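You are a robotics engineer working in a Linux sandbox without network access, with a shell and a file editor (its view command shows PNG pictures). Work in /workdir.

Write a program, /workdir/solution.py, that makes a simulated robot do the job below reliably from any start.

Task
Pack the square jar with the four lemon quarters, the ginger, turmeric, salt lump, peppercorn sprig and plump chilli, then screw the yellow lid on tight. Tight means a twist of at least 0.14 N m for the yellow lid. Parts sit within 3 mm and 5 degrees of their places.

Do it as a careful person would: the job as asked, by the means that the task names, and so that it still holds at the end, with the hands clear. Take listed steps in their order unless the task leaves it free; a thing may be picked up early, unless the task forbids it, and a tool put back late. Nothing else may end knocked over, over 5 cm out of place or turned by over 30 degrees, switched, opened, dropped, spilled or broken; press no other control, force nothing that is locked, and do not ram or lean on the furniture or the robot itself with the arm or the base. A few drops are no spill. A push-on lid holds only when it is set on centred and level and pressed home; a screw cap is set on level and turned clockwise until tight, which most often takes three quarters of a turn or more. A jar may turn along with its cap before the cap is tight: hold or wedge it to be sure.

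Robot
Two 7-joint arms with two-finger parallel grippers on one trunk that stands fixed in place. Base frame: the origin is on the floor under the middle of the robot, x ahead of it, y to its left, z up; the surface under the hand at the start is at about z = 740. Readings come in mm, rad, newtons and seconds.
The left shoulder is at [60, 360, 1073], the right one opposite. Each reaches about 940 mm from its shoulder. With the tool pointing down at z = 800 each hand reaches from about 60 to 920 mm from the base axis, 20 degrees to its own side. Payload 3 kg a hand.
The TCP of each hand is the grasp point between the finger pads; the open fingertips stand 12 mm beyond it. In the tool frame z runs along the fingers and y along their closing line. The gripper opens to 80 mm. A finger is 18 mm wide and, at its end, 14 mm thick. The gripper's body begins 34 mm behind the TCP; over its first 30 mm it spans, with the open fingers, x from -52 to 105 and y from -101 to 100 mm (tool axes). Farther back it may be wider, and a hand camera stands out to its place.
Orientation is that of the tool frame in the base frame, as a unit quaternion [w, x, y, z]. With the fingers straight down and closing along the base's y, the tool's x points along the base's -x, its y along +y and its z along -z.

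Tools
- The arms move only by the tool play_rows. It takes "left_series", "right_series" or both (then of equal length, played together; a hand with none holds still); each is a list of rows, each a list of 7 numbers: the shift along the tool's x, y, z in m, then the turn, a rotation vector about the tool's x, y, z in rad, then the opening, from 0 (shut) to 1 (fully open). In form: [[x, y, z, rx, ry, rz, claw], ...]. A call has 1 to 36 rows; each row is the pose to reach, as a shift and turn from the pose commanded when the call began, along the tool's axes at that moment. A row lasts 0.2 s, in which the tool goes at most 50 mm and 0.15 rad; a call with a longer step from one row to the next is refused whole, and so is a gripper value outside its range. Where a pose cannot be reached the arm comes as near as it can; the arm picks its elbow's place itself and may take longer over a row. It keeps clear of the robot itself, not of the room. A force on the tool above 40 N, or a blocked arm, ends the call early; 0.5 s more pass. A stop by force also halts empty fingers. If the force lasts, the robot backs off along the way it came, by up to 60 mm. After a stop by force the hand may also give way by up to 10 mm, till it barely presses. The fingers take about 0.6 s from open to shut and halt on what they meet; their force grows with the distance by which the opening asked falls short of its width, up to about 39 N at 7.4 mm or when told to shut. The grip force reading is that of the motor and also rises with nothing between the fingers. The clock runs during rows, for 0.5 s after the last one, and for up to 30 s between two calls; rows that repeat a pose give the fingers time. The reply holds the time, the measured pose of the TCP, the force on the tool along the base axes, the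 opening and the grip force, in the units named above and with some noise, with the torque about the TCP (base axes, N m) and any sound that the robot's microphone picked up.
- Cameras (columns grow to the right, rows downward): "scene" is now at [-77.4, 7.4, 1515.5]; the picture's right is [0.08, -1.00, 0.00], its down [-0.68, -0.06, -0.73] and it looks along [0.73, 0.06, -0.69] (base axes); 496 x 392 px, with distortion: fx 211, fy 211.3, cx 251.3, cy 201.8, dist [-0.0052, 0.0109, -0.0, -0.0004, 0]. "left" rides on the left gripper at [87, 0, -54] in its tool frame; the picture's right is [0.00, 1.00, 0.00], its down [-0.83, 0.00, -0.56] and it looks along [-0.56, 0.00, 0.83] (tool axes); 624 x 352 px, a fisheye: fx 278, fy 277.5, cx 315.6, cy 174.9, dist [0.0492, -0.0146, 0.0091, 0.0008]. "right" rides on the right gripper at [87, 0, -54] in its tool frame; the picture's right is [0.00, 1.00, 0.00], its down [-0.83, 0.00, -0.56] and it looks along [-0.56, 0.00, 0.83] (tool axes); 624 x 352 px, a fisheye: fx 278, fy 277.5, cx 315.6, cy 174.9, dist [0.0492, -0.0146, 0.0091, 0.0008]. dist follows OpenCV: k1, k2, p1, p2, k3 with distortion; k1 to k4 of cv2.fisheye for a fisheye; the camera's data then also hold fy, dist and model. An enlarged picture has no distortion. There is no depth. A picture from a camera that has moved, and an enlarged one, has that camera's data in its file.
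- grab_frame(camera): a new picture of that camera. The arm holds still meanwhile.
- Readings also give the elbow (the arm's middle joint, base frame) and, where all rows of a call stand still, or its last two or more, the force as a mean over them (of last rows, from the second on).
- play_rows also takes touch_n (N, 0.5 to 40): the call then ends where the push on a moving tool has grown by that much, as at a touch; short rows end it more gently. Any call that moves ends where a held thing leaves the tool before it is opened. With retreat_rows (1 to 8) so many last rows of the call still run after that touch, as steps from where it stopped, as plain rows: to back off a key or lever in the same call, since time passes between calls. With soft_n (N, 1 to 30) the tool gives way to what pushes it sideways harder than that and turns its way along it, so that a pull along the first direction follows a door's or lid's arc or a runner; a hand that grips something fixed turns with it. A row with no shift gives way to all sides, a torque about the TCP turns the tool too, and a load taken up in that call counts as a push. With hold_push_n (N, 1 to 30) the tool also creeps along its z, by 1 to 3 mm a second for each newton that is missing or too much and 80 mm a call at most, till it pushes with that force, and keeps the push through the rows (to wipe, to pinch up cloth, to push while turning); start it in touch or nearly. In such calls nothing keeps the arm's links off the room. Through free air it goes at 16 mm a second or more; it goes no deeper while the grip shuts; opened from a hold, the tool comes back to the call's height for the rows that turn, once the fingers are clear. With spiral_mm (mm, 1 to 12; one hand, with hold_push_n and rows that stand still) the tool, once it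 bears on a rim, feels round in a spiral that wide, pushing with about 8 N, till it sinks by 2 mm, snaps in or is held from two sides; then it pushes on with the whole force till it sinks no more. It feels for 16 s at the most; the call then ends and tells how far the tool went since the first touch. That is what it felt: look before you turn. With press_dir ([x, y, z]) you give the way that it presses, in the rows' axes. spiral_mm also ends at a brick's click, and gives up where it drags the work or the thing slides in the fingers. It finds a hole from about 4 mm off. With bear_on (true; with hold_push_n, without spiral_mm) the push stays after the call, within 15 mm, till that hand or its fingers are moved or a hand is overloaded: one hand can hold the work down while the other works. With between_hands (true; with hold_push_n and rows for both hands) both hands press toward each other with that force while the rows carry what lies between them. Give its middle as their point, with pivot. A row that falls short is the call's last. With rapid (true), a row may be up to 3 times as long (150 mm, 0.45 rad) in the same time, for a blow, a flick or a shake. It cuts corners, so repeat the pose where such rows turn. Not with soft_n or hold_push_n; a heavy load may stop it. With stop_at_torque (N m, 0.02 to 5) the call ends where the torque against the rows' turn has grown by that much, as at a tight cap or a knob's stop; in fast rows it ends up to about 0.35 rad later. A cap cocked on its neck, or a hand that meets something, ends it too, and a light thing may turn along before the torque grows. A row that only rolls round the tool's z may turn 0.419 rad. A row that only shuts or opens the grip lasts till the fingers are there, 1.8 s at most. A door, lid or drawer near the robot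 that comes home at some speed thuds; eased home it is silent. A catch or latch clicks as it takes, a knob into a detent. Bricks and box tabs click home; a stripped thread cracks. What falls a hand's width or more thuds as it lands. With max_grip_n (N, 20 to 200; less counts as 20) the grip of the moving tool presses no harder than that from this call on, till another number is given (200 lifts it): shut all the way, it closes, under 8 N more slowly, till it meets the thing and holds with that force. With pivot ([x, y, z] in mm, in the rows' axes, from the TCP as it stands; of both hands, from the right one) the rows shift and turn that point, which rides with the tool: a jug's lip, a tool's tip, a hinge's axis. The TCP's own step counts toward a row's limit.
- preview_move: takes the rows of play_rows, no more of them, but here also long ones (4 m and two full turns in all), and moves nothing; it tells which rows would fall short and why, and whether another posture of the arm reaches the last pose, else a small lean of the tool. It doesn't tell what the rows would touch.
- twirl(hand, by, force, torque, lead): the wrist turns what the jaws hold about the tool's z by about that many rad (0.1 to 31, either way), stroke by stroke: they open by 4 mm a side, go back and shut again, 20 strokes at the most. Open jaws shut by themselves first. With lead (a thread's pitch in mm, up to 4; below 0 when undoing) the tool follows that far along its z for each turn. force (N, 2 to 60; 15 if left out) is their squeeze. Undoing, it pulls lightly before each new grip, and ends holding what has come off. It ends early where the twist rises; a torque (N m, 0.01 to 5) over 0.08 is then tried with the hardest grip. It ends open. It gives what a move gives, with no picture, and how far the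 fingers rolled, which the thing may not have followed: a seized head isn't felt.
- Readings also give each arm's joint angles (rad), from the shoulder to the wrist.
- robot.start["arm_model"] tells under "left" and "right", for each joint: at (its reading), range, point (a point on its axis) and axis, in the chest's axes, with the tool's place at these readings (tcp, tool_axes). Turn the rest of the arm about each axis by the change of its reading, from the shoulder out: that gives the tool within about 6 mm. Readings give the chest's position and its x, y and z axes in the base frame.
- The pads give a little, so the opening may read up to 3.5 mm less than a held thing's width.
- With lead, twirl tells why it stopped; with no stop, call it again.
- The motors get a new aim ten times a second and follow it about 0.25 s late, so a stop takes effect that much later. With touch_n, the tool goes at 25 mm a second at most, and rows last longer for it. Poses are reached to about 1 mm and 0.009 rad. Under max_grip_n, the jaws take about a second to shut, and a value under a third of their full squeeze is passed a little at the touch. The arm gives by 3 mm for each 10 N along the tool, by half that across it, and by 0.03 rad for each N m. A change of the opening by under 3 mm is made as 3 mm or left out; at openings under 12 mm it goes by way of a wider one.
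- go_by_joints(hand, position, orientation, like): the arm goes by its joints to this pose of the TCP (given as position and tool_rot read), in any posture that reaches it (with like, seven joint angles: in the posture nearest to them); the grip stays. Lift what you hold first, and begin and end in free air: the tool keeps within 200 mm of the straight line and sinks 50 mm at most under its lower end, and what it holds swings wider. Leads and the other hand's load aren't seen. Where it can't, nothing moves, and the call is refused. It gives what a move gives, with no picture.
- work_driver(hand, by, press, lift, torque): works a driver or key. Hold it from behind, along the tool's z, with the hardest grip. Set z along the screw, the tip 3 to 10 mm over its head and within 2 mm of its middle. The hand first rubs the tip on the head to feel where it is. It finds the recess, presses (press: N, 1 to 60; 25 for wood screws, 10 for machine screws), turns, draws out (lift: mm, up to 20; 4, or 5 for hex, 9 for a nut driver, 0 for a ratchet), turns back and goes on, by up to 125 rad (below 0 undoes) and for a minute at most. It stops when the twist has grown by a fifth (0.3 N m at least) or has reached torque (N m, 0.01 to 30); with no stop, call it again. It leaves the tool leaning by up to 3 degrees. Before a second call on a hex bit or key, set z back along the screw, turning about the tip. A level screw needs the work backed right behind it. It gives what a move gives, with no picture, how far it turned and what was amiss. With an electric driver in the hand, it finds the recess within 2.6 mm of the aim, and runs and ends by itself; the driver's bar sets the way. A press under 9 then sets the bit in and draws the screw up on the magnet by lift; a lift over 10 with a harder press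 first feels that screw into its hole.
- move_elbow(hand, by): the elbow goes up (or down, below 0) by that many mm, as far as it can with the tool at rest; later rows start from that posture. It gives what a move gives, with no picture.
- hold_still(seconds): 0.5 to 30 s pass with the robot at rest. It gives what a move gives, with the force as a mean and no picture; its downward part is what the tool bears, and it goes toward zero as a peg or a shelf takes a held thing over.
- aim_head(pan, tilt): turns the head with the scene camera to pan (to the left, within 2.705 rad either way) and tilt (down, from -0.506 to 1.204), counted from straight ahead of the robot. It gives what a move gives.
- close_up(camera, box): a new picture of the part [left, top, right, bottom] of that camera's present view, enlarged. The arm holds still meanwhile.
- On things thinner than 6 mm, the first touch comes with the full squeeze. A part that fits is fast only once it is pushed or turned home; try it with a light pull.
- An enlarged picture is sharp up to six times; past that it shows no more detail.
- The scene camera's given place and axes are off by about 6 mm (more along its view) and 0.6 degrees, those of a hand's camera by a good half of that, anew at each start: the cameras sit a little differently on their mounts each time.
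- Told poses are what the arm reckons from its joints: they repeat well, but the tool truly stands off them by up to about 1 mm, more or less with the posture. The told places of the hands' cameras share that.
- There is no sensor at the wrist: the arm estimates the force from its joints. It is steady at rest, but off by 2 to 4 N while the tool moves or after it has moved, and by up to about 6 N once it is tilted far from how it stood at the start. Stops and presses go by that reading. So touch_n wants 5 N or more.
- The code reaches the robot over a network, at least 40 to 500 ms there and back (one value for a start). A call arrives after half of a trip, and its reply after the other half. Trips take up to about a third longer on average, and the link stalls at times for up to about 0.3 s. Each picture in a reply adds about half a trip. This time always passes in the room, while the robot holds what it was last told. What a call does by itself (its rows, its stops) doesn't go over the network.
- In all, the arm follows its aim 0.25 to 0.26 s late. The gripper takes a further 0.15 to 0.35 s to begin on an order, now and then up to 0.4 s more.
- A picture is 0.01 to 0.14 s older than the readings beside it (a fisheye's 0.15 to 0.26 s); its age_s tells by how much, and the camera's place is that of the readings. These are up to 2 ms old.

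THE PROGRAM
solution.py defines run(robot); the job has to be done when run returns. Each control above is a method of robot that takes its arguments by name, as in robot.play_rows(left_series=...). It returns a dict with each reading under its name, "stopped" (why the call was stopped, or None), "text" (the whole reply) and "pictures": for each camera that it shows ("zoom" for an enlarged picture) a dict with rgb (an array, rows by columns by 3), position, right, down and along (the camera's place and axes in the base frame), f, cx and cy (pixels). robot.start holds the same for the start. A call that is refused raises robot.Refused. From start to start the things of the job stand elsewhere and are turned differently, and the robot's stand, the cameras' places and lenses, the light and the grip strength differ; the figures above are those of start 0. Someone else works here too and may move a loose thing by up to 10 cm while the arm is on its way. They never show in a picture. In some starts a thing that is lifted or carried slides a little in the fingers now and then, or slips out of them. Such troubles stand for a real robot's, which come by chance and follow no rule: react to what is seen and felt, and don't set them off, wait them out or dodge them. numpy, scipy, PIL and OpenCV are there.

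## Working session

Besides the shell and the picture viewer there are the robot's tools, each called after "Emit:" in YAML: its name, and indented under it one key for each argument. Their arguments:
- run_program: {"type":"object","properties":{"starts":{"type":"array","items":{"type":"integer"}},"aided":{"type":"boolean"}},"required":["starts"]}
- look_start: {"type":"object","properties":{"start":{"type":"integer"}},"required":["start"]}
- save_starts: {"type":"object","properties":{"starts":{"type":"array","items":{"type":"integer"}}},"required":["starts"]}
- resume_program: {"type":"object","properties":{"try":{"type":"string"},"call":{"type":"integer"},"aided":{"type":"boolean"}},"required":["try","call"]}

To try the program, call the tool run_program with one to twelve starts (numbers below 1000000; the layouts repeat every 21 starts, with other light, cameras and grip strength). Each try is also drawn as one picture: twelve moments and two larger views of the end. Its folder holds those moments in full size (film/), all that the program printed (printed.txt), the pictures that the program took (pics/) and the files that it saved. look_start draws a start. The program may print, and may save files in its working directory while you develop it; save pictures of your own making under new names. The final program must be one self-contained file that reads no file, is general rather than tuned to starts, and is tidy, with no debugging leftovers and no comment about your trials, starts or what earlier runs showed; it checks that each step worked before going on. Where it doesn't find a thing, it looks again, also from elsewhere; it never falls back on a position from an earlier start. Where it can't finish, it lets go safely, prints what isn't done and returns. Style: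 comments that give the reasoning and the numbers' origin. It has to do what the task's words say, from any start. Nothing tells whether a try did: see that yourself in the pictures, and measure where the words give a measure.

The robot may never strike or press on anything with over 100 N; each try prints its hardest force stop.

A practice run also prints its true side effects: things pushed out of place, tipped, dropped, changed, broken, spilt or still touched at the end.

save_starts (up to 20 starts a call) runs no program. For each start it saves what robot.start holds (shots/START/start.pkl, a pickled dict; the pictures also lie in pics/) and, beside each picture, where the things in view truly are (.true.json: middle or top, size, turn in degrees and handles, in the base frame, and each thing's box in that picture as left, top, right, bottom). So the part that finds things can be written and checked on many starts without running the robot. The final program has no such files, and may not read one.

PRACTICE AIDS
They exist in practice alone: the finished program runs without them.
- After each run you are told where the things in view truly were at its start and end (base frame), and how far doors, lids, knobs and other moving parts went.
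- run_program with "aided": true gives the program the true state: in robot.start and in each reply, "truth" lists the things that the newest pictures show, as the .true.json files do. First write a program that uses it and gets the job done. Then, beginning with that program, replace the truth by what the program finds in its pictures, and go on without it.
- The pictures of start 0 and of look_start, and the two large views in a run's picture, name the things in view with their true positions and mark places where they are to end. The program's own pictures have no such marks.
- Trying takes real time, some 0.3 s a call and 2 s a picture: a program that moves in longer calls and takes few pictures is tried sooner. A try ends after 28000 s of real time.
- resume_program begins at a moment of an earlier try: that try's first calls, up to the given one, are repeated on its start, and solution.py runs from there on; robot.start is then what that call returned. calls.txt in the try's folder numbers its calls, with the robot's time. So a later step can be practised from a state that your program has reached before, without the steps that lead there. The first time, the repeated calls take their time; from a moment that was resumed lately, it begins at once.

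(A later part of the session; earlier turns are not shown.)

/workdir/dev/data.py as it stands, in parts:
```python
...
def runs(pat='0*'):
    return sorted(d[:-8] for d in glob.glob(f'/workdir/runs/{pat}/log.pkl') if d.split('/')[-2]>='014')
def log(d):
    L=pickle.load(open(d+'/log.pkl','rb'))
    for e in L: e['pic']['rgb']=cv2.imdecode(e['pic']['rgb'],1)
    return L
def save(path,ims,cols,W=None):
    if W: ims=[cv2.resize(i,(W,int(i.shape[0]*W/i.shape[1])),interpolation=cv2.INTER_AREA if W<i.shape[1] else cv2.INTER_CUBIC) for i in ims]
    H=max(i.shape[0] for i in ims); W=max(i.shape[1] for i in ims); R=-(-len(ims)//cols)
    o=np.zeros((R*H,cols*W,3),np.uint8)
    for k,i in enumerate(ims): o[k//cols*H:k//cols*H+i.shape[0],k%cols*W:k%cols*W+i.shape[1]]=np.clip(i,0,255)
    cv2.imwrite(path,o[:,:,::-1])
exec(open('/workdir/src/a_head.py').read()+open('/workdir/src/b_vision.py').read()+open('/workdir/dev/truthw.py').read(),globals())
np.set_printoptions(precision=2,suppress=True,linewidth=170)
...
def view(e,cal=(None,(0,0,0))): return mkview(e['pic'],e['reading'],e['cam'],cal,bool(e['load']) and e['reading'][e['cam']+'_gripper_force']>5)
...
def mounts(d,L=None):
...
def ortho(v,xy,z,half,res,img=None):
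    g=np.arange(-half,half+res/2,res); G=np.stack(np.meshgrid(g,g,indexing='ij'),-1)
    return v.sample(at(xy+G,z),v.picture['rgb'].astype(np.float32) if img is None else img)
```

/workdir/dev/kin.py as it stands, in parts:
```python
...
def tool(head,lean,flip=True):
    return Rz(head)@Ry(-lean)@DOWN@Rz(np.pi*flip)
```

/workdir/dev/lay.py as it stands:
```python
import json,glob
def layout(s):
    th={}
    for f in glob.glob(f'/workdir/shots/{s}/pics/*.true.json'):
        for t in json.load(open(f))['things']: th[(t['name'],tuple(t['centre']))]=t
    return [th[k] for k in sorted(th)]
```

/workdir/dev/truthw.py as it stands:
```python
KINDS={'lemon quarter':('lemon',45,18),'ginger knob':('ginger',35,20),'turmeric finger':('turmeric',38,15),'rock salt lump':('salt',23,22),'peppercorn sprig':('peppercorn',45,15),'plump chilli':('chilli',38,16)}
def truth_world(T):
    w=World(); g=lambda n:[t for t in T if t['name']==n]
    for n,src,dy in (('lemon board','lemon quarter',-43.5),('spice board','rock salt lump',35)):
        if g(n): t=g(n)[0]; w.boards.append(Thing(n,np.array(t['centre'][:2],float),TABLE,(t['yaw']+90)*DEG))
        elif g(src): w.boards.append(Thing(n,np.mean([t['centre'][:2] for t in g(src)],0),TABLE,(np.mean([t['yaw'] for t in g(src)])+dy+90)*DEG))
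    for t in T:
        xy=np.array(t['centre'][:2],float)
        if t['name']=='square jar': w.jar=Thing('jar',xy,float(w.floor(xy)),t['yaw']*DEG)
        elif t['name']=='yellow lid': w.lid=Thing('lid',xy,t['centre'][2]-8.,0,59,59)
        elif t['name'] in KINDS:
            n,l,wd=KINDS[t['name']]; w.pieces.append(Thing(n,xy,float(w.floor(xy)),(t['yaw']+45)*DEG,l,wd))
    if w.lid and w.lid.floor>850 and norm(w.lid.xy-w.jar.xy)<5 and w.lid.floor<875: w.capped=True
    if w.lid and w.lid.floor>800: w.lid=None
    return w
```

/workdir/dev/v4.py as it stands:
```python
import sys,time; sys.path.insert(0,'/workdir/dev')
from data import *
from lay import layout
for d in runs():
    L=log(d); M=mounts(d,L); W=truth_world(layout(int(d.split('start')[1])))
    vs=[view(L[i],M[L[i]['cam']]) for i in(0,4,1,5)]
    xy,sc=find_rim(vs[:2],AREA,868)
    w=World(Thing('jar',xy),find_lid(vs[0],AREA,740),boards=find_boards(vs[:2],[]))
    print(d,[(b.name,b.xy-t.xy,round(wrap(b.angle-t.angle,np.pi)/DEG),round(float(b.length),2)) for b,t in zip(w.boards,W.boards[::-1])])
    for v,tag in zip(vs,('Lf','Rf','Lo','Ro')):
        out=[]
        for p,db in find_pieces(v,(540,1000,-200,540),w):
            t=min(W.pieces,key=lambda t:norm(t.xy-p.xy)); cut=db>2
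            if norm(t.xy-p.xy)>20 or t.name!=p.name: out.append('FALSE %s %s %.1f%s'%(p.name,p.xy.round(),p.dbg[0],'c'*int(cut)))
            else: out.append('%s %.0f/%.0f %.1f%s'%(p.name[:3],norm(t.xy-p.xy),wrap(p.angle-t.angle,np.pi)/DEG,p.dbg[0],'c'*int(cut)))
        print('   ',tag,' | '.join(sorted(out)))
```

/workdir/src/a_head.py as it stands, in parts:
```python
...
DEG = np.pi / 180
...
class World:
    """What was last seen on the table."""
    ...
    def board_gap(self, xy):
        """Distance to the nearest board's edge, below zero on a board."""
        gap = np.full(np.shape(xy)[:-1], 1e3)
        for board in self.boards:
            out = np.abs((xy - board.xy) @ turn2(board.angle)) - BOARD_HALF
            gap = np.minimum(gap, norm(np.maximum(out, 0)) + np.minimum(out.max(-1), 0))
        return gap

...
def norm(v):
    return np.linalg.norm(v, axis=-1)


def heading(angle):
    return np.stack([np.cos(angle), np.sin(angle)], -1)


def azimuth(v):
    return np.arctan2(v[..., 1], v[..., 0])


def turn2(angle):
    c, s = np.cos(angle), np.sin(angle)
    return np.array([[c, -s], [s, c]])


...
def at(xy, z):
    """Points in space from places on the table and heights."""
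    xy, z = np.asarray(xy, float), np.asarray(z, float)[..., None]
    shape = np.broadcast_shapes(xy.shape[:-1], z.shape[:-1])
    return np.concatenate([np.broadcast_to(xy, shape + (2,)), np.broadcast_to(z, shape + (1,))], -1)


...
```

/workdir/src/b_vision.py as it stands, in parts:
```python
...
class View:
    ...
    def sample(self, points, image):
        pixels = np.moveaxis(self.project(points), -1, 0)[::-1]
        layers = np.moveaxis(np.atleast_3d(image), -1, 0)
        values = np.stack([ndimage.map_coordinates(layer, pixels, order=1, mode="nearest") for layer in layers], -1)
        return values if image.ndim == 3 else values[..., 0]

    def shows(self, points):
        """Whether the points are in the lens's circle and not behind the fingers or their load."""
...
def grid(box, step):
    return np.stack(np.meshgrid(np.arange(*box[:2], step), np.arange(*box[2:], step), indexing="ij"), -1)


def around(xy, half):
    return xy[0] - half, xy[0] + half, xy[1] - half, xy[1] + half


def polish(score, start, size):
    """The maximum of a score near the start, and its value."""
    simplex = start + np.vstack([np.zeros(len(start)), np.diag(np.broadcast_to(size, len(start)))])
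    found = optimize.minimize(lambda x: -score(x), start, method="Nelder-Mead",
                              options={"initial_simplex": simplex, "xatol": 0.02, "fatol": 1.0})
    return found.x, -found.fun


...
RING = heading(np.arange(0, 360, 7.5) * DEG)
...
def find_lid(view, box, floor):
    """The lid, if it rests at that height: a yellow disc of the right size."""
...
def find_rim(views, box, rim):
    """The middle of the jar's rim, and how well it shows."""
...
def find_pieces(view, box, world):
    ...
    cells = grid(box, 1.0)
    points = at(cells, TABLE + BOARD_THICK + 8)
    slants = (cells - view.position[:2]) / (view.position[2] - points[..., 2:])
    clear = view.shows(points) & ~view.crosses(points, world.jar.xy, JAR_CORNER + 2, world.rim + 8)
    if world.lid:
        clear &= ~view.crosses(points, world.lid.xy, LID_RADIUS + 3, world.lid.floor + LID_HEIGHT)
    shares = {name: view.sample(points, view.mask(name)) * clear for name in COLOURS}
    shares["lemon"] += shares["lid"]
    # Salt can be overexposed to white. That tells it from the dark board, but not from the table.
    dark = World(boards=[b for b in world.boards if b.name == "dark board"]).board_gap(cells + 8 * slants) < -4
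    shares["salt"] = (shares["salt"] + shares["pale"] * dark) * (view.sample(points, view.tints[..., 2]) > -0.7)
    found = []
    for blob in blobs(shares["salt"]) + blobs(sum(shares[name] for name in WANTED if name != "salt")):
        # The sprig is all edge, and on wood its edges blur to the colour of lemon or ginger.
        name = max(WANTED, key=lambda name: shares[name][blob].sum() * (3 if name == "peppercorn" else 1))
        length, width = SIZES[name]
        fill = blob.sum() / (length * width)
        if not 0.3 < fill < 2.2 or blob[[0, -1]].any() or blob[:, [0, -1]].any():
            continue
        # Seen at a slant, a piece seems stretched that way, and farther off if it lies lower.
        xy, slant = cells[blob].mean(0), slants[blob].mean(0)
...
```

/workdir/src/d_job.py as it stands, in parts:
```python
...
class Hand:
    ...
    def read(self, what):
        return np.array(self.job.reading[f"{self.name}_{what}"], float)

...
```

View /tmp/a.png

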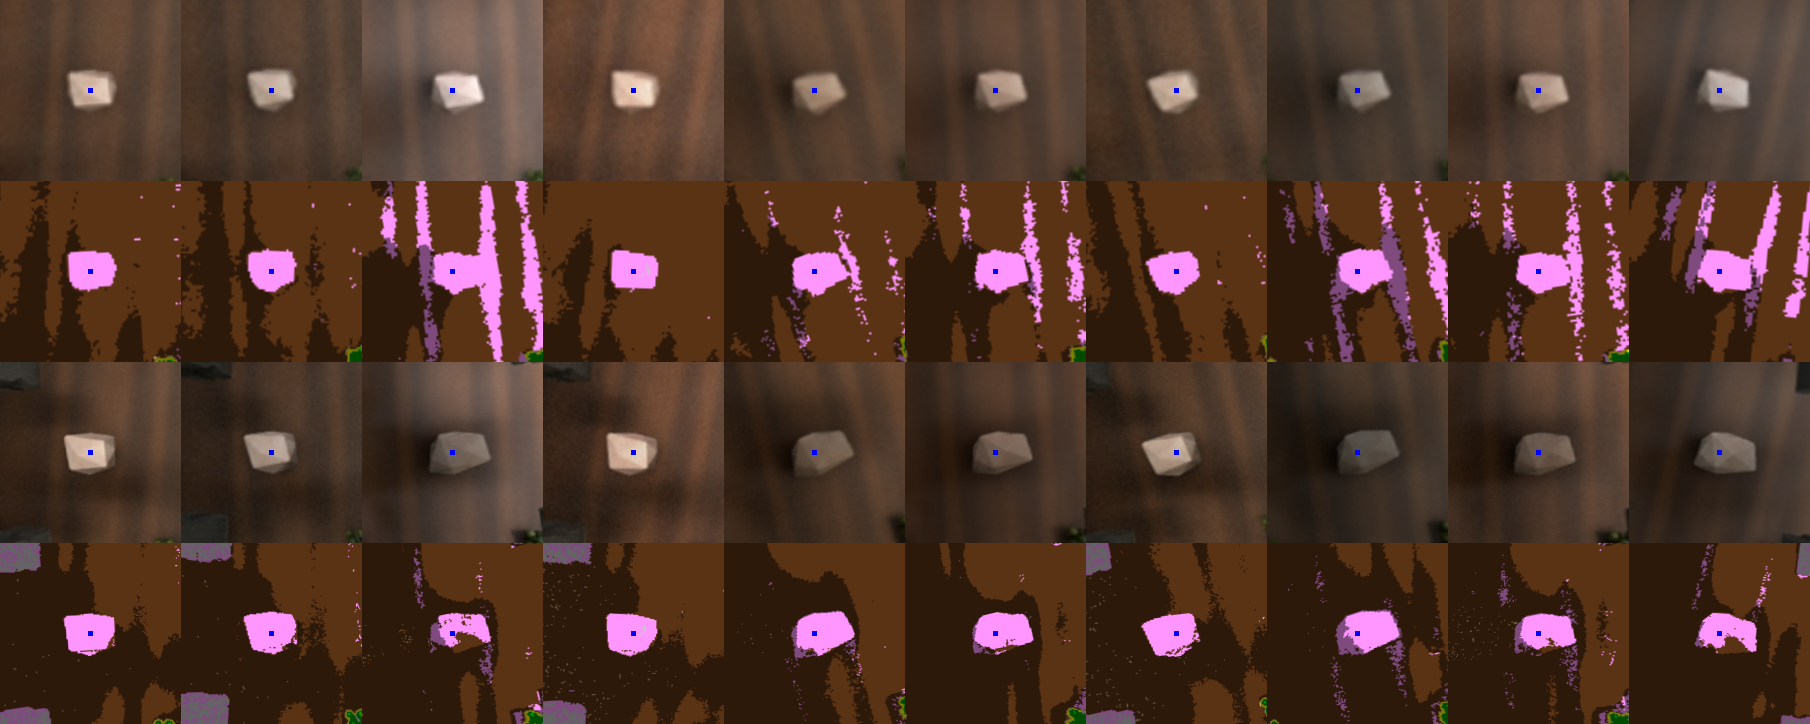

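```bash
cd /workdir; python - <<'E'
s=open('src/b_vision.py').read()
a=s.index('    # Salt can be overexposed'); b=s.index('    found = []\n    for blob in')
s=s[:a]+'''    # Salt is faintly pink, but so is the sheen on wood. There it stands out by being brighter.
    dark = World(boards=[b for b in world.boards if b.name == "dark board"]).board_gap(cells + 8 * slants) < -4
    light = view.sample(points, view.grey)
    brighter = light - cv2.medianBlur((40 * light).astype(np.uint8), 51) / 40 > 0.25
    shares["salt"] = np.where(dark, brighter * (shares["salt"] + shares["pale"] + shares["wood"]), shares["salt"])
'''+s[b:]
open('src/b_vision.py','w').write(s)
E
python dev/v4.py | grep -o -e 'FALSE[^|]*' -e 'sal [^|]*' | tr '\n' ';'; python dev/v6.py | grep salt
```

```text
sal 1/25 1.2 ;sal 3/34 1.0 ;sal 3/10 0.9 ;sal 2/-13 0.7 ;sal 12/23 1.3 ;sal 2/56 1.1 ;FALSE lemon [655.  90.] 0.4c ;sal 1/-11 0.8 ;FALSE salt [775. 392.] 0.3 ;sal 2/22 1.1 ;sal 2/24 1.0 ;sal 4/2 1.0 ;sal 1/-31 0.8 ;sal 5/32 1.2 ;sal 3/84 1.0 ;sal 4/17 0.9 ;sal 0/-16 0.8 ;sal 5/10 1.0 ;sal 1/9 0.9 ;sal 5/11 0.9;sal 1/-11 0.8 ;sal 3/15 1.2 ;sal 1/28 1.0 ;sal 5/8 1.0 ;sal 1/-26 0.8 ;sal 3/19 1.1 ;sal 3/28 1.0 ;sal 5/5 0.9 ;sal 0/-21 0.8 ;sal 2/16 0.9 ;sal 2/10 0.9 ;sal 4/10 0.9;sal 2/-18 0.8 ;sal 3/13 0.9 ;sal 2/-6 0.9 ;sal 6/5 0.9;sal 2/-16 0.8 ;sal 2/31 1.2 ;sal 2/33 1.0 ;sal 5/15 0.9 ;sal 1/-13 0.8 ;('salt', 'hi') 10 miss [] mean [ -1.71   0.36 -13.84   0.74   0.26] sd [1.51 0.47 7.54 0.05 0.04] max [ 3.57  1.19 26.28  0.81  0.31]
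('salt', 'lo') 10 miss [] mean [-2.99 -0.02 -5.04  0.83  0.55] sd [1.44 0.63 4.74 0.09 0.09] max [ 5.57  1.47 10.89  0.93  0.65]
```

```bash
cd /workdir; cat > dev/v7.py <<'E'
import sys,time; sys.path.insert(0,'/workdir/dev')
from data import *
from lay import layout
R={}; ims={}
for d in runs():
    L=log(d); M=mounts(d,L)
    for i,e in enumerate(L):
        k=e['tags'][1]
        if k not in('drop_in','move_jar','set_lid','screw') or e['kind']=='zoom': continue
        v=view(e,M[e['cam']]); W=truth_world([t for x in e['all'].values() for t in x])
        k=(k,'hi' if v.tcp[2]>950 else 'lo',e['cam'] if k=='screw' else '',W.capped,v.loaded)
        f=heading(azimuth(v.position[:2]-W.jar.xy)); Q=np.array([f,[-f[1],f[0]]])
        if W.capped:
            t=e['all']['yellow lid'][0]['centre']
            l=find_lid(v,around(W.jar.xy,70),t[2]-8)
            r=None if l is None else np.r_[Q@(l.xy-t[:2]),t[2]-8]
        else:
            xy,sc=find_rim([v],around(W.jar.xy,25),868); r=np.r_[Q@(xy-W.jar.xy),sc]
        R.setdefault(k,[]).append((d[-7:],i,r))
        im=ortho(v,W.jar.xy,868,40,.4)
        if r is not None:
            for rad in (21.5,25): 
              for p in (Q.T@r[:2]+rad*RING+40)/.4: im[int(np.clip(p[0],0,199)),int(np.clip(p[1],0,199))]=(255,0,0)
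        ims.setdefault(k,[]).append(im)
for k in sorted(R):
    E=np.array([r[2] for r in R[k] if r[2] is not None])
    if not len(E): print(k,'none'); continue
    print(k,len(E),'miss',[r[:2] for r in R[k] if r[2] is None or norm(r[2][:2])>4][:8],'median',np.median(E,0),'sd',E.std(0),'min',E.min(0),'max',E.max(0))
pickle.dump(ims,open('/tmp/ims.pkl','wb'))
K=[k for k in sorted(ims) if not k[3]]
save('/tmp/a.png',[im for k in K for im in (ims[k][::max(1,len(ims[k])//9)]*9)[:9]],9); print(K)
E
python dev/v7.py
```

```text
('drop_in', 'hi', '', False, True) 90 miss [('_start4', 30)] median [1.2  1.35 0.55] sd [0.84 0.81 0.03] min [-0.41 -1.72  0.44] max [5.13 2.82 0.62]
('drop_in', 'lo', '', False, True) 90 miss [('_start0', 25), ('_start0', 37), ('_start0', 43), ('_start0', 55), ('_start1', 25), ('start11', 13), ('start11', 19), ('start11', 25)] median [-1.34  0.94  0.45] sd [3.86 1.19 0.07] min [-9.33 -2.59  0.31] max [19.56  6.31  0.61]
('move_jar', 'hi', '', False, False) 3 miss [('start11', 64), ('_start2', 64)] median [7.67 0.01 0.56] sd [3.94 0.52 0.04] min [ 1.32 -0.9   0.49] max [10.79  0.33  0.58]
('screw', 'hi', 'left', True, False) 18 miss [] median [  0.3   0.1 857. ] sd [0.62 0.61 2.  ] min [ -0.36  -0.93 855.  ] max [  2.32   1.49 859.  ]
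('screw', 'hi', 'right', True, False) 8 miss [('_start0', 71)] median [  0.66   0.43 859.  ] sd [0.37 0.34 0.  ] min [ -0.16  -0.3  859.  ] max [  0.99   0.86 859.  ]
('set_lid', 'hi', '', False, True) 9 miss [('_start0', 66), ('_start2', 69), ('_start3', 70), ('_start5', 66), ('_start7', 66)] median [ 7.63 -0.29  0.57] sd [3.73 1.1  0.06] min [ 0.52 -2.52  0.46] max [11.04  1.47  0.63]
('set_lid', 'hi', '', True, False) 9 miss [] median [  0.69  -0.02 859.  ] sd [0.75 0.72 0.  ] min [ -1.46  -0.63 859.  ] max [  0.97   1.63 859.  ]
[('drop_in', 'hi', '', False, True), ('drop_in', 'lo', '', False, True), ('move_jar', 'hi', '', False, False), ('set_lid', 'hi', '', False, True)]
```

View /tmp/a.png

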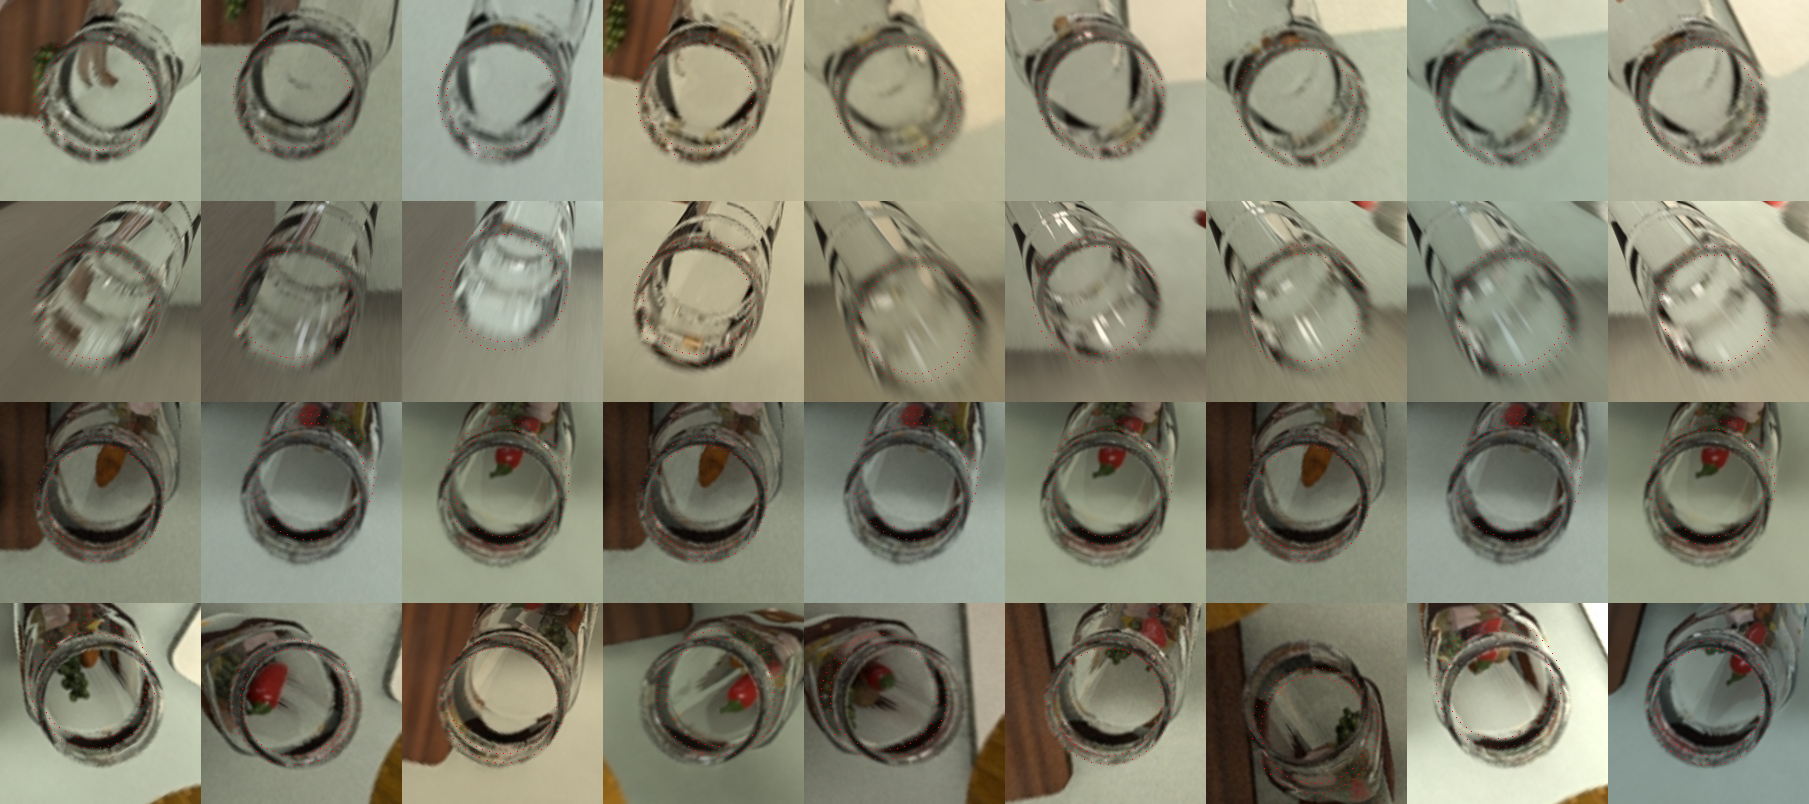

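```bash
cd /workdir; cat > dev/rimset.py <<'E'
import sys,time; sys.path.insert(0,'/workdir/dev')
from data import *
def rimset():
    S=[]
    for d in runs():
        L=log(d); M=mounts(d,L)
        if d.endswith('014_start1'): L=[e for e in L if e['cam']!='left']
        for i,e in enumerate(L):
            if e['kind']=='zoom': continue
            v=view(e,M[e['cam']]); W=truth_world([t for x in e['all'].values() for t in x])
            if W.capped or v.tcp[2]<950 or not v.shows(at(W.jar.xy+30*RING,868)).all(): continue
            v.slant=norm(v.position[:2]-W.jar.xy)/(v.position[2]-868); v.dist=norm(v.position-at(W.jar.xy,868))
            S.append((v,W.jar.xy,e['tags'][1],d[-7:],i))
    return S
E
cat > dev/v8.py <<'E'
from rimset import *
S=rimset(); import collections
print(collections.Counter((s[2],round(s[0].slant*4)/4,round(s[0].dist/100)) for s in S).most_common())
g=np.arange(-40,40.1,.4); G=np.stack(np.meshgrid(g,g,indexing='ij'),-1); A=[];B=[]
for lo,hi,far in ((0,.45,1),(.45,.8,1),(.8,1.3,1),(.3,.65,0),(.65,.9,0),(.9,1.3,0)):
    X=[v.sample(at(xy+G@turn2(azimuth(v.position[:2]-xy)).T,868),v.grey) for v,xy,*_ in S if lo<=v.slant<hi and (v.dist>240)==far]
    print(len(X))
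    if not X: continue
    X=np.array([x-np.median(x) for x in X]); gr=np.array([np.tanh(np.hypot(*np.gradient(x))/.4/.15) for x in X])
    for o,im in ((A,160+200*X.mean(0)),(B,255*gr.mean(0))):
        im=cv2.resize(np.dstack([im]*3).astype(np.float32),None,fx=1.5,fy=1.5)
        for rad in (21.5,25):
            for p in (rad*RING+40)/.4*1.5: im[int(p[0]+.75),int(p[1]+.75)]=(255,0,0)
        o.append(im)
save('/tmp/a.png',A+B,len(A))
E
cd dev; python v8.py
```

```text
[(('drop_in', 1.5, 2), 86), (('survey', 0.75, 3), 74), (('survey', 2.5, 7), 55), (('survey', 0.5, 3), 36), (('survey', 2.5, 6), 28), (('survey', 2.75, 7), 21), (('run', 0.75, 3), 12), (('fetch', 0.75, 2), 12), (('run', 1.0, 3), 7), (('fetch', 0.5, 2), 7), (('run', 0.5, 3), 7), (('run', 1.0, 4), 6), (('fetch', 1.25, 3), 5), (('fetch', 1.0, 3), 5), (('fetch', 1.5, 2), 3), (('move_jar', 0.75, 2), 2), (('run', 1.25, 4), 2), (('set_lid', 0.75, 2), 2), (('set_lid', 0.5, 2), 1), (('set_lid', 1.0, 2), 1), (('fetch', 1.0, 2), 1)]
0
129
24
13
11
2
```

View /tmp/a.png

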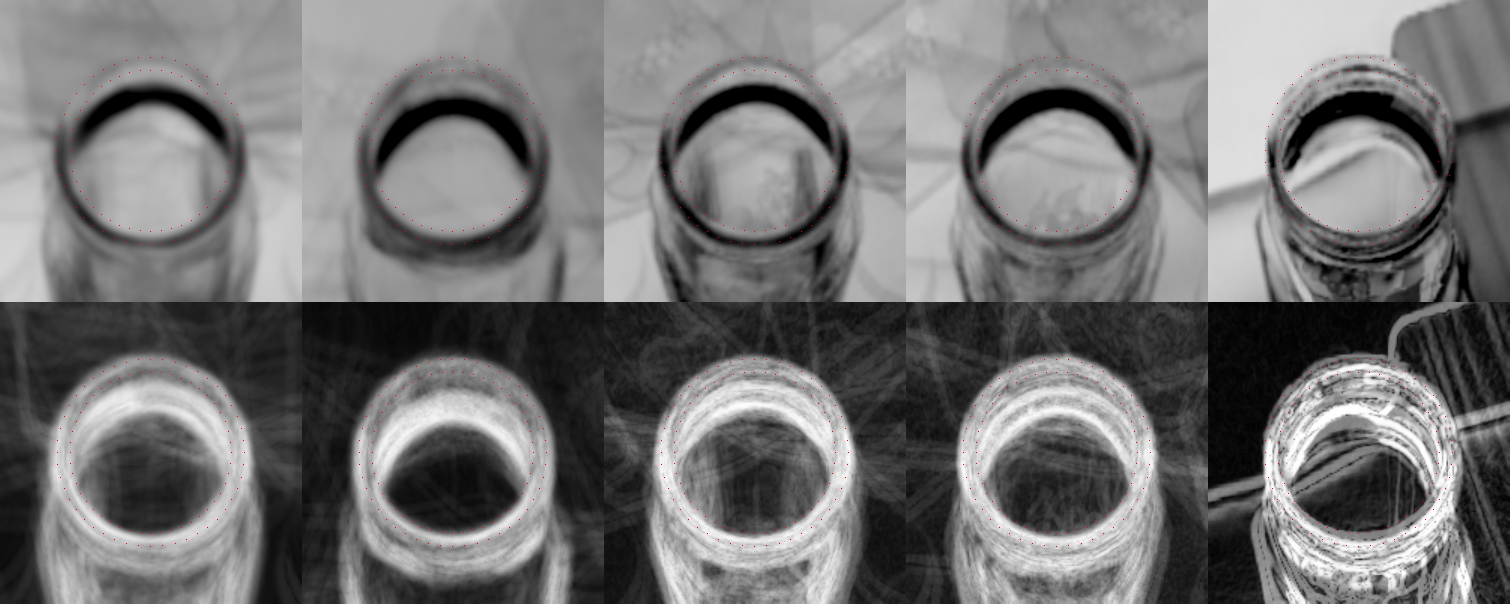

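```bash
cd /workdir/dev; cat > v9.py <<'E'
from rimset import *
S=[s for s in rimset() if s[0].slant<1.7]
FAN=np.linspace(-1,1,17)
def arc(view,xy,mid,half,r,z):
    a=azimuth(view.position[:2]-xy)[...,None]+mid+FAN*half*DEG
    return view.sample(at(xy[...,None,:]+r*heading(a),z),view.grey)
def t_near(v,xy,r=21.5,z=868,e=1.2): return np.tanh((arc(v,xy,0,75,r-e,z)-arc(v,xy,0,75,r+e,z))/.4).mean(-1)
def t_cres(v,xy,r=21.5,z=852,e=1.2): return np.tanh((arc(v,xy,np.pi,55,r-e,z)-arc(v,xy,np.pi,55,r+e,z))/.6).mean(-1)
def t_far(v,xy,r=25.5,z=868,e=1.2):
    a,b,c,d=(arc(v,xy,np.pi,105,r+k,z) for k in (-e,e,e+2,e+4))
    return (np.tanh(np.abs(a-b)/.3)-np.tanh(np.abs(b-c)/.3)*.5-np.tanh(np.abs(d-c)/.3)*.5).mean(-1)
if __name__=='__main__':
  G={}
  for s in S: G.setdefault((s[2] if s[2]=='drop_in' else 'o',s[0].dist>240),[]).append(s)
  for k,X in G.items():
    print(k,len(X))
    for f,rs,zs in ((t_near,np.arange(19,25,.5),(868,866)),(t_cres,np.arange(17,25,.5),(856,854,852,850,848)),(t_far,np.arange(23,29,.5),(868,866,864))):
        for z in zs:
            m=np.array([np.mean([f(v,xy,r,z) for v,xy,*_ in X[::2]]) for r in rs]); print('  ',f.__name__,z,rs[m.argmax()],m.max().round(2))
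E
python v9.py
```

```text
('o', np.True_) 154
   t_near 868 23.0 0.66
   t_near 866 22.5 0.67
   t_cres 856 21.0 0.75
   t_cres 854 22.5 0.72
   t_cres 852 23.5 0.68
   t_cres 850 24.5 0.63
   t_cres 848 24.5 0.46
   t_far 868 25.5 0.44
   t_far 866 26.0 0.45
   t_far 864 27.0 0.41
('drop_in', np.False_) 86
   t_near 868 22.5 0.58
   t_near 866 20.0 0.62
   t_cres 856 23.0 0.33
   t_cres 854 24.5 0.27
   t_cres 852 24.5 0.16
   t_cres 850 24.5 0.05
   t_cres 848 22.0 0.05
   t_far 868 25.5 0.59
   t_far 866 27.0 0.42
   t_far 864 26.5 0.27
('o', np.False_) 29
   t_near 868 23.0 0.67
   t_near 866 22.5 0.63
   t_cres 856 21.0 0.78
   t_cres 854 22.5 0.75
   t_cres 852 23.5 0.71
   t_cres 850 24.5 0.65
   t_cres 848 24.5 0.48
   t_far 868 25.0 0.57
   t_far 866 26.0 0.59
   t_far 864 27.0 0.47
```

```bash
cd /workdir/dev; cat > v10.py <<'E'
from v9 import *
import rimset as RS
S=[]
for d in runs():
    L=log(d); M=mounts(d,L)
    for i,e in enumerate(L):
        if e['kind']=='zoom' or (d.endswith('014_start1') and e['cam']=='left'): continue
        v=view(e,M[e['cam']]); W=truth_world([t for x in e['all'].values() for t in x])
        if W.capped or v.tcp[2]<950 or not v.shows(at(W.jar.xy+10*RING,868)).all(): continue
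        v.slant=norm(v.position[:2]-W.jar.xy)/(v.position[2]-868)
        if v.slant<1.7: S.append((v,W.jar.xy,e['tags'][1],d[-7:],i))
for w in ((1,0,1),(1,1,1),(1,1,0),(1,.5,1)):
    def sc(v,xy,e): return (w[0]*t_near(v,xy,22.7,868,e)+w[1]*t_cres(v,xy,21.3,856,e)+w[2]*t_far(v,xy,25.4,868,e))/sum(w)
    R={}
    for v,t,k,d,i in S:
        P=grid(around(t+[1.3,.7],30),2.5).reshape(-1,2); best=P[np.argsort(-sc(v,P,2))[:4]]
        xy,s=max((polish(lambda xy:sc(v,xy,1.2),b,1.5) for b in best),key=lambda f:f[1])
        f=heading(azimuth(v.position[:2]-t)); Q=np.array([f,[-f[1],f[0]]])
        R.setdefault(k,[]).append(np.r_[Q@(xy-t),s])
    print(w)
    for k,E in R.items():
        E=np.array(E); print('  ',k,len(E),'bad',(norm(E[:,:2])>3.5).sum(),'median',np.median(E,0),'sd',E.std(0),'min',E.min(0),'max',E.max(0))
E
time python v10.py
```

```text
(1, 0, 1)
   run 38 bad 0 median [0.74 0.2  0.63] sd [0.73 0.9  0.09] min [-1.38 -1.74  0.44] max [1.95 1.6  0.81]
   survey 110 bad 1 median [0.85 0.02 0.68] sd [0.85 0.91 0.08] min [-0.88 -2.03  0.45] max [5.   2.51 0.83]
   drop_in 86 bad 0 median [-0.17  0.5   0.72] sd [0.78 0.56 0.05] min [-1.53 -0.91  0.53] max [2.03 1.6  0.79]
   fetch 41 bad 1 median [1.14 0.21 0.69] sd [2.   0.88 0.13] min [-0.8  -1.63  0.33] max [13.14  1.62  0.87]
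   set_lid 8 bad 0 median [0.2  0.2  0.69] sd [0.69 0.63 0.12] min [-0.72 -1.42  0.43] max [1.79 0.71 0.78]
   move_jar 2 bad 0 median [ 0.18 -0.03  0.72] sd [0.71 0.58 0.  ] min [-0.53 -0.61  0.72] max [0.89 0.55 0.72]
(1, 1, 1)
   run 38 bad 0 median [0.21 0.16 0.69] sd [0.8  0.89 0.09] min [-1.87 -1.82  0.44] max [1.71 1.6  0.84]
   survey 110 bad 1 median [0.51 0.02 0.72] sd [0.88 0.91 0.07] min [-1.22 -2.09  0.52] max [4.74 2.37 0.86]
   drop_in 86 bad 1 median [-0.32  0.5   0.55] sd [0.85 0.56 0.06] min [-3.88 -0.94  0.27] max [1.76 1.57 0.62]
   fetch 41 bad 0 median [0.69 0.25 0.71] sd [0.76 0.91 0.15] min [-1.77 -1.67  0.22] max [2.24 1.89 0.9 ]
   set_lid 8 bad 0 median [0.1  0.25 0.73] sd [0.64 0.33 0.1 ] min [-0.99 -0.56  0.53] max [1.39 0.43 0.83]
   move_jar 2 bad 0 median [ 0.18 -0.15  0.74] sd [0.68 0.58 0.01] min [-0.5  -0.73  0.74] max [0.86 0.43 0.75]
(1, 1, 0)
   run 38 bad 0 median [0.09 0.11 0.78] sd [0.85 0.97 0.11] min [-2.61 -1.9   0.45] max [2.07 1.61 0.9 ]
   survey 110 bad 1 median [0.53 0.06 0.81] sd [0.84 0.94 0.08] min [-1.42 -2.19  0.49] max [4.32 2.12 0.93]
   drop_in 86 bad 12 median [-0.55  0.61  0.46] sd [4.5  0.61 0.05] min [-7.93 -1.13  0.31] max [36.65  1.89  0.58]
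   fetch 41 bad 2 median [0.7  0.12 0.77] sd [3.25 0.97 0.18] min [-19.53  -1.94   0.3 ] max [2.05 1.73 0.95]
   set_lid 8 bad 0 median [ 0.03 -0.13  0.78] sd [0.73 0.48 0.1 ] min [-1.18 -1.41  0.54] max [1.44 0.27 0.9 ]
   move_jar 2 bad 0 median [ 0.05 -0.69  0.73] sd [0.55 0.59 0.01] min [-0.5  -1.29  0.72] max [ 0.6  -0.1   0.74]
(1, 0.5, 1)
   run 38 bad 0 median [0.41 0.2  0.66] sd [0.76 0.88 0.09] min [-1.61 -1.75  0.44] max [1.77 1.6  0.83]
   survey 110 bad 1 median [0.57 0.02 0.71] sd [0.87 0.92 0.08] min [-1.12 -2.09  0.51] max [4.79 2.38 0.85]
   drop_in 86 bad 0 median [-0.23  0.54  0.61] sd [0.77 0.55 0.06] min [-1.54 -0.96  0.38] max [1.97 1.59 0.68]
   fetch 41 bad 1 median [0.93 0.23 0.72] sd [2.03 0.86 0.14] min [-0.87 -1.62  0.27] max [13.23  1.61  0.89]
   set_lid 8 bad 0 median [0.07 0.08 0.71] sd [0.61 0.48 0.11] min [-0.92 -1.06  0.48] max [1.4  0.39 0.81]
   move_jar 2 bad 0 median [ 0.17 -0.12  0.73] sd [0.7  0.59 0.01] min [-0.53 -0.71  0.73] max [0.87 0.47 0.74]
real	2m31.686s
user	2m28.381s
sys	0m3.448s
```

```bash
cd /workdir; for s in 2 3 7; do grep -A60 'lid set' runs/015_start$s/out.txt | cut -c1-190; done; tail -5 runs/015_start2/printed.txt; ls runs/015_start2
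```

```text
lid set True [0.24813793 0.17476223 0.20012894] [ 0.4 -1.9  2.1]
   [435] moved yellow lid [805.0, 107.0, 958.0] -> [806.0, 107.0, 867.0] yaw -140.0 -140.0 tilt 0 hands [805.5, 107.5, 962.5] [480.0, -329.9, 1080.1]
   idle -0.37
   turned 20 raw -0.37 felt 0.03 own -0.03 False [806.  107.2 872.6] [ 1.2 -3.1  0.5] [ 2.  -3.  -1.1] 57.6
   turned 40 raw -0.42 felt 0.00 own -0.03 False [806.1 107.1 872.4] [-0.3 -1.7  3.2] [ 2.2 -3.3 -0.8] 57.6
   turned 60 raw -0.34 felt 0.05 own 0.02 False [806.4 107.3 872.2] [-0.5 -2.8  1.9] [ 1.8 -2.8 -0.7] 57.6
   turned 80 raw -0.47 felt -0.05 own 0.07 False [806.1 107.  871.8] [ 0.9 -2.2 -0.6] [ 1.3 -2.6 -0.1] 57.6
   idle -0.57
   turned 100 raw -0.61 felt -0.19 own 0.05 False [805.7 106.9 871.6] [ 0.1 -3.   1.4] [ 1.6 -3.3 -1. ] 57.1
   turned 120 raw -0.61 felt -0.19 own -0.02 False [805.9 107.  872. ] [-0.6 -2.4 -1.3] [ 1.2 -3.7  0.1] 57.1
   turned 140 raw -0.51 felt -0.07 own 0.07 False [806.  107.3 871.7] [ 1.2 -2.4 -1.3] [ 0.9 -2.4  1.8] 57.1
   turned 160 raw -0.40 felt 0.02 own -0.04 False [806.5 106.9 871.6] [-0.1 -1.7  0.6] [ 1.9 -1.9  2.1] 57.1
   idle -0.40
   turned 180 raw -0.36 felt 0.06 own -0.05 False [805.9 106.  871.5] [ 2.1 -0.3  0.5] [ 1.8 -3.1 -0.5] 57.6
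   turned 200 raw -0.40 felt 0.02 own 0.02 False [805.9 106.2 871.5] [ 2.  -0.8  0.4] [ 2.2 -3.  -0.5] 57.6
   turned 220 raw -0.52 felt -0.10 own -0.02 False [805.7 106.4 871.9] [ 0.2 -3.8  0.9] [ 1.3 -3.2  0.2] 57.6
   turned 240 raw -0.44 felt -0.02 own -0.05 False [805.6 106.5 871.6] [ 1.  -0.4  0.7] [ 1.3 -3.1  1.4] 57.6
   idle -0.40
   turned 260 raw -0.38 felt 0.04 own 0.14 False [805.8 106.5 871.4] [ 1.6 -0.6  0.6] [ 1.4 -3.5 -0.3] 57.6
   turned 280 raw -0.38 felt 0.04 own 0.05 False [805.7 106.6 871.7] [ 1.6 -1.  -1. ] [ 1.2 -3.4  0.6] 57.6
   turned 300 raw -0.43 felt -0.01 own 0.13 False [805.8 106.4 871.2] [ 1.7  0.4 -1.2] [ 1.5 -3.5  0.6] 57.6
   turned 320 raw -0.47 felt -0.05 own 0.06 False [805.8 106.6 871.2] [ 0.9 -2.9 -1.6] [ 0.8 -3.7  2.3] 57.6
   idle -0.44
   turned 340 raw -0.32 felt 0.10 own 0.17 False [805.9 106.9 871.7] [ 1.9 -2.1  2.3] [ 0.5 -3.5  1.1] 57.9
   turned 345 raw -0.26 felt 0.16 own 0.25 False [806.  106.9 871.7] [ 1.4 -2.5  2.8] [ 0.3 -3.5  1. ] 57.9
   turned 350 raw -0.24 felt 0.18 own 0.22 False [806.  107.  871.6] [ 0.8 -2.9  3.1] [ 0.3 -3.7  1.1] 57.9
   turned 355 raw -0.18 felt 0.24 own 0.26 False [806.1 106.9 871.6] [ 0.5 -2.1  1.7] [-0.1 -3.5  1.6] 57.9
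   turned 360 raw -0.22 felt 0.20 own 0.23 False [806.2 107.  871.6] [ 0.1 -3.4 -0.4] [ 0.3 -3.4  2.1] 57.9
   turned 365 raw -0.22 felt 0.20 own 0.09 False [806.6 107.3 871.9] [-0.2 -2.1  1.2] [ 1.3 -3.8  2. ] 57.4
   turned 370 raw 0.07 felt 0.49 own 0.47 False [806.7 107.  872.1] [ 1.  -1.5  1.5] [ 0.7 -3.6  2.5] 57.1
   [553] moved yellow lid [806.0, 107.0, 867.0] -> [806.0, 107.0, 863.0] yaw -140.0 -141.0 tilt 0 hands [805.6, 107.7, 963.1] [802.1, 95.2, 807.9]
end 573.1 [('lemon ', 755.0), ('rock s', 781.0), ('pepper', 801.0), ('turmer', 781.0), ('plump ', 801.0), ('ginger', 773.0)]
lid set True [ 0.5 -0.2  0.2] [-0.3 -0.7  1.1]
   [373] moved yellow lid [763.0, 105.0, 956.0] -> [763.0, 105.0, 867.0] yaw -83.0 -83.0 tilt 0 hands [763.2, 105.4, 962.8] [480.0, -329.8, 1080.3]
   idle -0.47
   turned 20 raw -0.43 felt 0.02 own 0.11 False [763.2 105.  872. ] [-0.2  0.4  1.6] [ 5.6 -0.6 -1.9] 58.0
   turned 40 raw -0.43 felt 0.00 own 0.04 False [763.2 104.9 871.7] [-1.6 -0.2  0.6] [ 5.2 -0.6 -2. ] 58.0
   turned 60 raw -0.24 felt 0.19 own 0.12 False [763.2 105.  872.1] [-0.3 -1.1 -0.6] [5.2 1.9 0.2] 58.0
   turned 65 raw -0.16 felt 0.27 own 0.21 False [763.1 105.4 872.2] [-0.6 -1.3 -2.3] [5.3 3.4 1. ] 58.0
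   turned 70 raw -0.36 felt 0.03 own 0.14 False [763.2 105.  872.1] [-0.7 -1.8 -3. ] [ 4.   0.6 -1. ] 58.0
   turned 80 raw -0.27 felt 0.09 own 0.11 False [763.3 105.  872.2] [-1.  -2.5 -2. ] [ 2.4  1.1 -0.7] 58.0
   idle -0.25
   turned 100 raw -0.32 felt 0.02 own 0.12 False [762.8 105.2 871.3] [ 0.3 -1.7 -0.2] [ 5.3  1.3 -4.5] 57.8
   turned 120 raw -0.18 felt 0.14 own 0.16 False [763.1 104.9 872. ] [ 0.3 -1.1 -1.1] [ 4.   1.6 -2.6] 57.8
   turned 125 raw -0.36 felt -0.04 own 0.11 False [763.1 104.9 871.6] [ 0.1 -1.2 -1.5] [ 3.8 -0.1 -2.2] 57.8
   turned 145 raw -0.29 felt 0.03 own 0.18 False [762.9 105.  871.7] [ 1.  -1.9 -2.7] [ 3.9  1.  -1.8] 57.8
   turned 160 raw -0.32 felt -0.00 own 0.15 False [763.1 104.9 871.7] [ 0.3 -1.  -1.6] [ 5.4  1.1 -0.4] 57.8
   idle -0.30
   turned 180 raw -0.33 felt -0.01 own 0.03 False [763.2 105.2 871.6] [ 1.4 -1.9  0.6] [ 4.1  0.1 -1.7] 57.8
   turned 200 raw -0.32 felt 0.00 own 0.13 False [763.4 105.1 871.4] [ 0.2 -2.1  0.2] [ 4.1  0.4 -3.9] 57.8
   turned 220 raw -0.22 felt 0.10 own 0.09 False [762.8 104.9 871.6] [2.  0.2 0.3] [ 1.8  0.6 -3.1] 57.8
   turned 240 raw -0.24 felt 0.08 own 0.12 False [763.3 104.9 871.2] [ 1.4 -2.4  1.5] [ 4.8  2.3 -3.8] 57.8
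   idle -0.46
   turned 260 raw -0.50 felt -0.18 own 0.18 False [763.1 104.8 871.2] [-0.9 -1.3  0.6] [ 6.7 -0.2 -4.7] 57.4
   turned 280 raw -0.24 felt 0.08 own 0.18 False [763.1 105.2 871.1] [-0.3 -2.1  0.6] [ 5.   2.8 -3.4] 57.4
   turned 300 raw -0.23 felt 0.09 own 0.13 False [763.1 105.  870.8] [ 0.8 -2.5 -0.2] [ 5.3  2.2 -2.1] 57.4
   turned 320 raw -0.43 felt -0.12 own 0.06 False [763.1 104.9 871.5] [ 1.1 -0.9 -0.8] [ 4.2 -0.4 -0.1] 57.4
   idle -0.17
   turned 340 raw -0.15 felt 0.17 own 0.02 False [763.3 105.1 872.2] [-1.6 -1.   0.7] [ 4.   0.6 -3.2] 57.3
   turned 345 raw -0.10 felt 0.22 own 0.18 False [763.4 104.9 872.1] [-1.5 -1.9  0.6] [ 4.   0.2 -3.3] 57.3
   turned 350 raw -0.03 felt 0.29 own 0.10 False [763.3 105.1 872.1] [-0.6 -2.4  0.5] [ 3.7  1.  -3.4] 57.3
   turned 355 raw 0.02 felt 0.34 own 0.28 False [763.4 104.9 872. ] [-0.7 -2.3  0.5] [ 3.9  0.6 -3.3] 57.3
   turned 360 raw -0.02 felt 0.30 own 0.25 False [763.4 104.9 872. ] [-0.2 -2.6  0.4] [ 4.2  1.1 -3.2] 57.3
   turned 365 raw 0.67 felt 0.99 own 0.74 False [763.4 105.  872.1] [ 1.3 -2.9  0.6] [ 3.4  3.8 -2.9] 57.3
   [485] moved yellow lid [763.0, 105.0, 867.0] -> [763.0, 105.0, 863.0] yaw -83.0 -83.0 tilt 0 hands [762.8, 104.9, 962.7] [750.2, 100.0, 807.7]
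end 502.4 [('lemon ', 761.0), ('lemon ', 755.0), ('lemon ', 759.0), ('plump ', 793.0), ('ginger', 780.0), ('rock s', 796.0), ('pepper', 812.0), ('turmer', 788.0)]
lid set True [-0.04544116  0.33662098  0.40014686] [ 0.1 -0.6 -1.1]
   [435] moved yellow lid [777.0, 139.0, 957.0] -> [777.0, 139.0, 867.0] yaw -104.0 -104.0 tilt 0 hands [775.4, 137.7, 962.1] [480.3, -330.0, 1079.8]
   idle 0.21
   turned 20 raw 0.11 felt -0.05 own 0.03 False [776.1 138.9 871.1] [ 0.9 -0.3 -0.2] [-0.4 -0.1  1.5] 57.5
   turned 40 raw 0.19 felt 0.00 own 0.05 False [776.1 139.1 871. ] [-0.2 -0.2  0. ] [-0.2 -0.4  1.8] 57.5
   turned 60 raw 0.15 felt -0.02 own 0.04 False [776.1 139.1 871.1] [ 1.3 -1.  -0.9] [ 0.  -0.9  2.9] 57.5
   turned 80 raw 0.03 felt -0.12 own 0.02 False [776.1 139.3 871.3] [ 2.2 -0.1 -1.2] [-0.4  0.2  3.4] 57.5
   idle 0.22
   turned 100 raw 0.20 felt 0.03 own -0.03 False [776.7 138.8 871.7] [0.9 1.6 0.2] [ 0.  -0.4  1.1] 57.2
   turned 120 raw 0.19 felt 0.00 own -0.05 False [776.7 138.8 871.8] [ 1.3  0.3 -1.4] [-0.5 -0.3  1.1] 57.2
   turned 140 raw 0.32 felt 0.13 own 0.02 False [776.5 138.7 871.6] [ 1.4  1.6 -0.4] [-1.1 -1.1  1.4] 57.2
   turned 145 raw 0.28 felt 0.09 own -0.05 False [776.5 139.1 871.8] [ 1.5 -0.7  0.2] [-1.6 -0.5  1.4] 57.2
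   turned 160 raw 0.24 felt 0.05 own -0.08 False [776.7 139.2 872.1] [ 1.5  0.6 -0.6] [-1.7 -0.5  2.7] 57.2
   idle 0.30
   turned 180 raw 0.27 felt 0.08 own -0.10 False [775.9 138.8 871.6] [ 0.8 -0.8 -0.1] [-0.8  0.4  0.2] 57.5
   turned 200 raw 0.24 felt 0.05 own 0.01 False [775.9 138.9 871.6] [ 0.7  0.5 -0.5] [-0.7 -0.1  0.1] 57.5
   turned 220 raw 0.16 felt -0.02 own 0.11 False [775.8 139.1 871.6] [ 1.5 -1.7 -2.1] [-0.3 -0.5  2.8] 57.5
   turned 240 raw 0.23 felt 0.05 own 0.01 False [775.9 138.8 871.5] [ 1.6  0.4 -2.8] [-0.4 -1.4  3.7] 57.5
   idle 0.09
   turned 260 raw 0.12 felt -0.06 own 0.05 False [776.3 138.7 871.8] [0.2 0.1 0.3] [-1.1 -1.5  0.8] 57.8
   turned 280 raw 0.15 felt -0.04 own 0.11 False [776.2 138.8 871.6] [ 0.7 -1.   0.3] [-0.9 -1.2  1.2] 57.8
   turned 300 raw 0.25 felt 0.07 own 0.04 False [776.2 139.  871.6] [ 0.7 -1.2  0.1] [-1.5 -1.5  2.2] 57.8
   turned 320 raw 0.26 felt 0.08 own -0.02 False [776.2 139.1 871.7] [ 0.   0.7 -0.1] [-2.3 -1.6  2.4] 57.8
   idle 0.19
   turned 340 raw 0.31 felt 0.12 own 0.09 False [776.  138.3 871.5] [ 0.8 -0.2 -0.8] [-0.8  0.7  1.1] 58.0
   turned 345 raw 0.36 felt 0.17 own 0.15 False [775.9 138.4 871.5] [ 0.4 -0.3  0.3] [-0.6  0.9  1.2] 57.8
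   turned 350 raw 0.38 felt 0.19 own 0.18 False [775.9 138.4 871.4] [ 0.2 -0.6 -1.4] [-0.8  0.9  1. ] 57.8
   turned 355 raw 0.44 felt 0.25 own 0.13 False [775.9 138.4 871.4] [-0.3 -1.  -0.3] [-0.9  0.8  1.2] 57.8
   turned 360 raw 0.33 felt 0.14 own 0.23 False [775.8 138.5 871.3] [ 2.2 -0.9 -0.3] [-0.5 -0.4  0. ] 57.8
   turned 365 raw 1.02 felt 0.84 own 0.55 False [776.4 138.5 871.6] [ 1.  -0.9 -0.5] [-0.5  0.3  0.2] 57.8
   [564] moved yellow lid [776.0, 139.0, 867.0] -> [776.0, 139.0, 863.0] yaw -104.0 -104.0 tilt 0 hands [775.9, 139.2, 963.4] [764.2, 137.8, 807.3]
end 586.5 [('lemon ', 775.0), ('pepper', 801.0), ('turmer', 781.0), ('ginger', 776.0), ('plump ', 792.0), ('rock s', 786.0)]
cal.pkl
calls.txt
film
film.png
log.pkl
out.txt
pics
printed.txt
solution.py
```

```bash
cd /workdir/dev; cat > v11.py <<'E'
from data import *
ims=[]
for d in runs():
    L=log(d); M=mounts(d,L)
    for i,e in enumerate(L):
        if e['tags'][1]=='set_lid' and e['load'] and e['kind']!='zoom':
            v=view(e,M[e['cam']]); t=e['all']['yellow lid'][0]; print(d[-7:],v.tool.T@(np.array(t['centre'])-v.tcp),t['tilt'],np.degrees(np.arccos(-v.tool[2,2])))
            ims.append(v.picture['rgb'])
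save('/tmp/a.png',ims[:9],3)
E
python v11.py
```

```text
_start0 [1.26 0.26 6.29] 0 0.22921490472254175
_start1 [-0.02  0.02  6.1 ] 0 0.2562397258895297
start16 [3.57 0.22 8.59] 0 23.867531648998124
_start2 [-0.03 -0.13  4.7 ] 0 0.11459404192102383
_start3 [ 0.48 -0.16  7.  ] 0 0.0
_start4 [ 2.52 -0.68  6.92] 0 12.248699611784135
_start5 [-0.06 -0.13  4.6 ] 0 0.2561372872911545
_start7 [-1.31  0.25  7.3 ] 0 0.22931757579238343
_start8 [ 2.72 -0.04  8.42] 0 12.138830867799843
```

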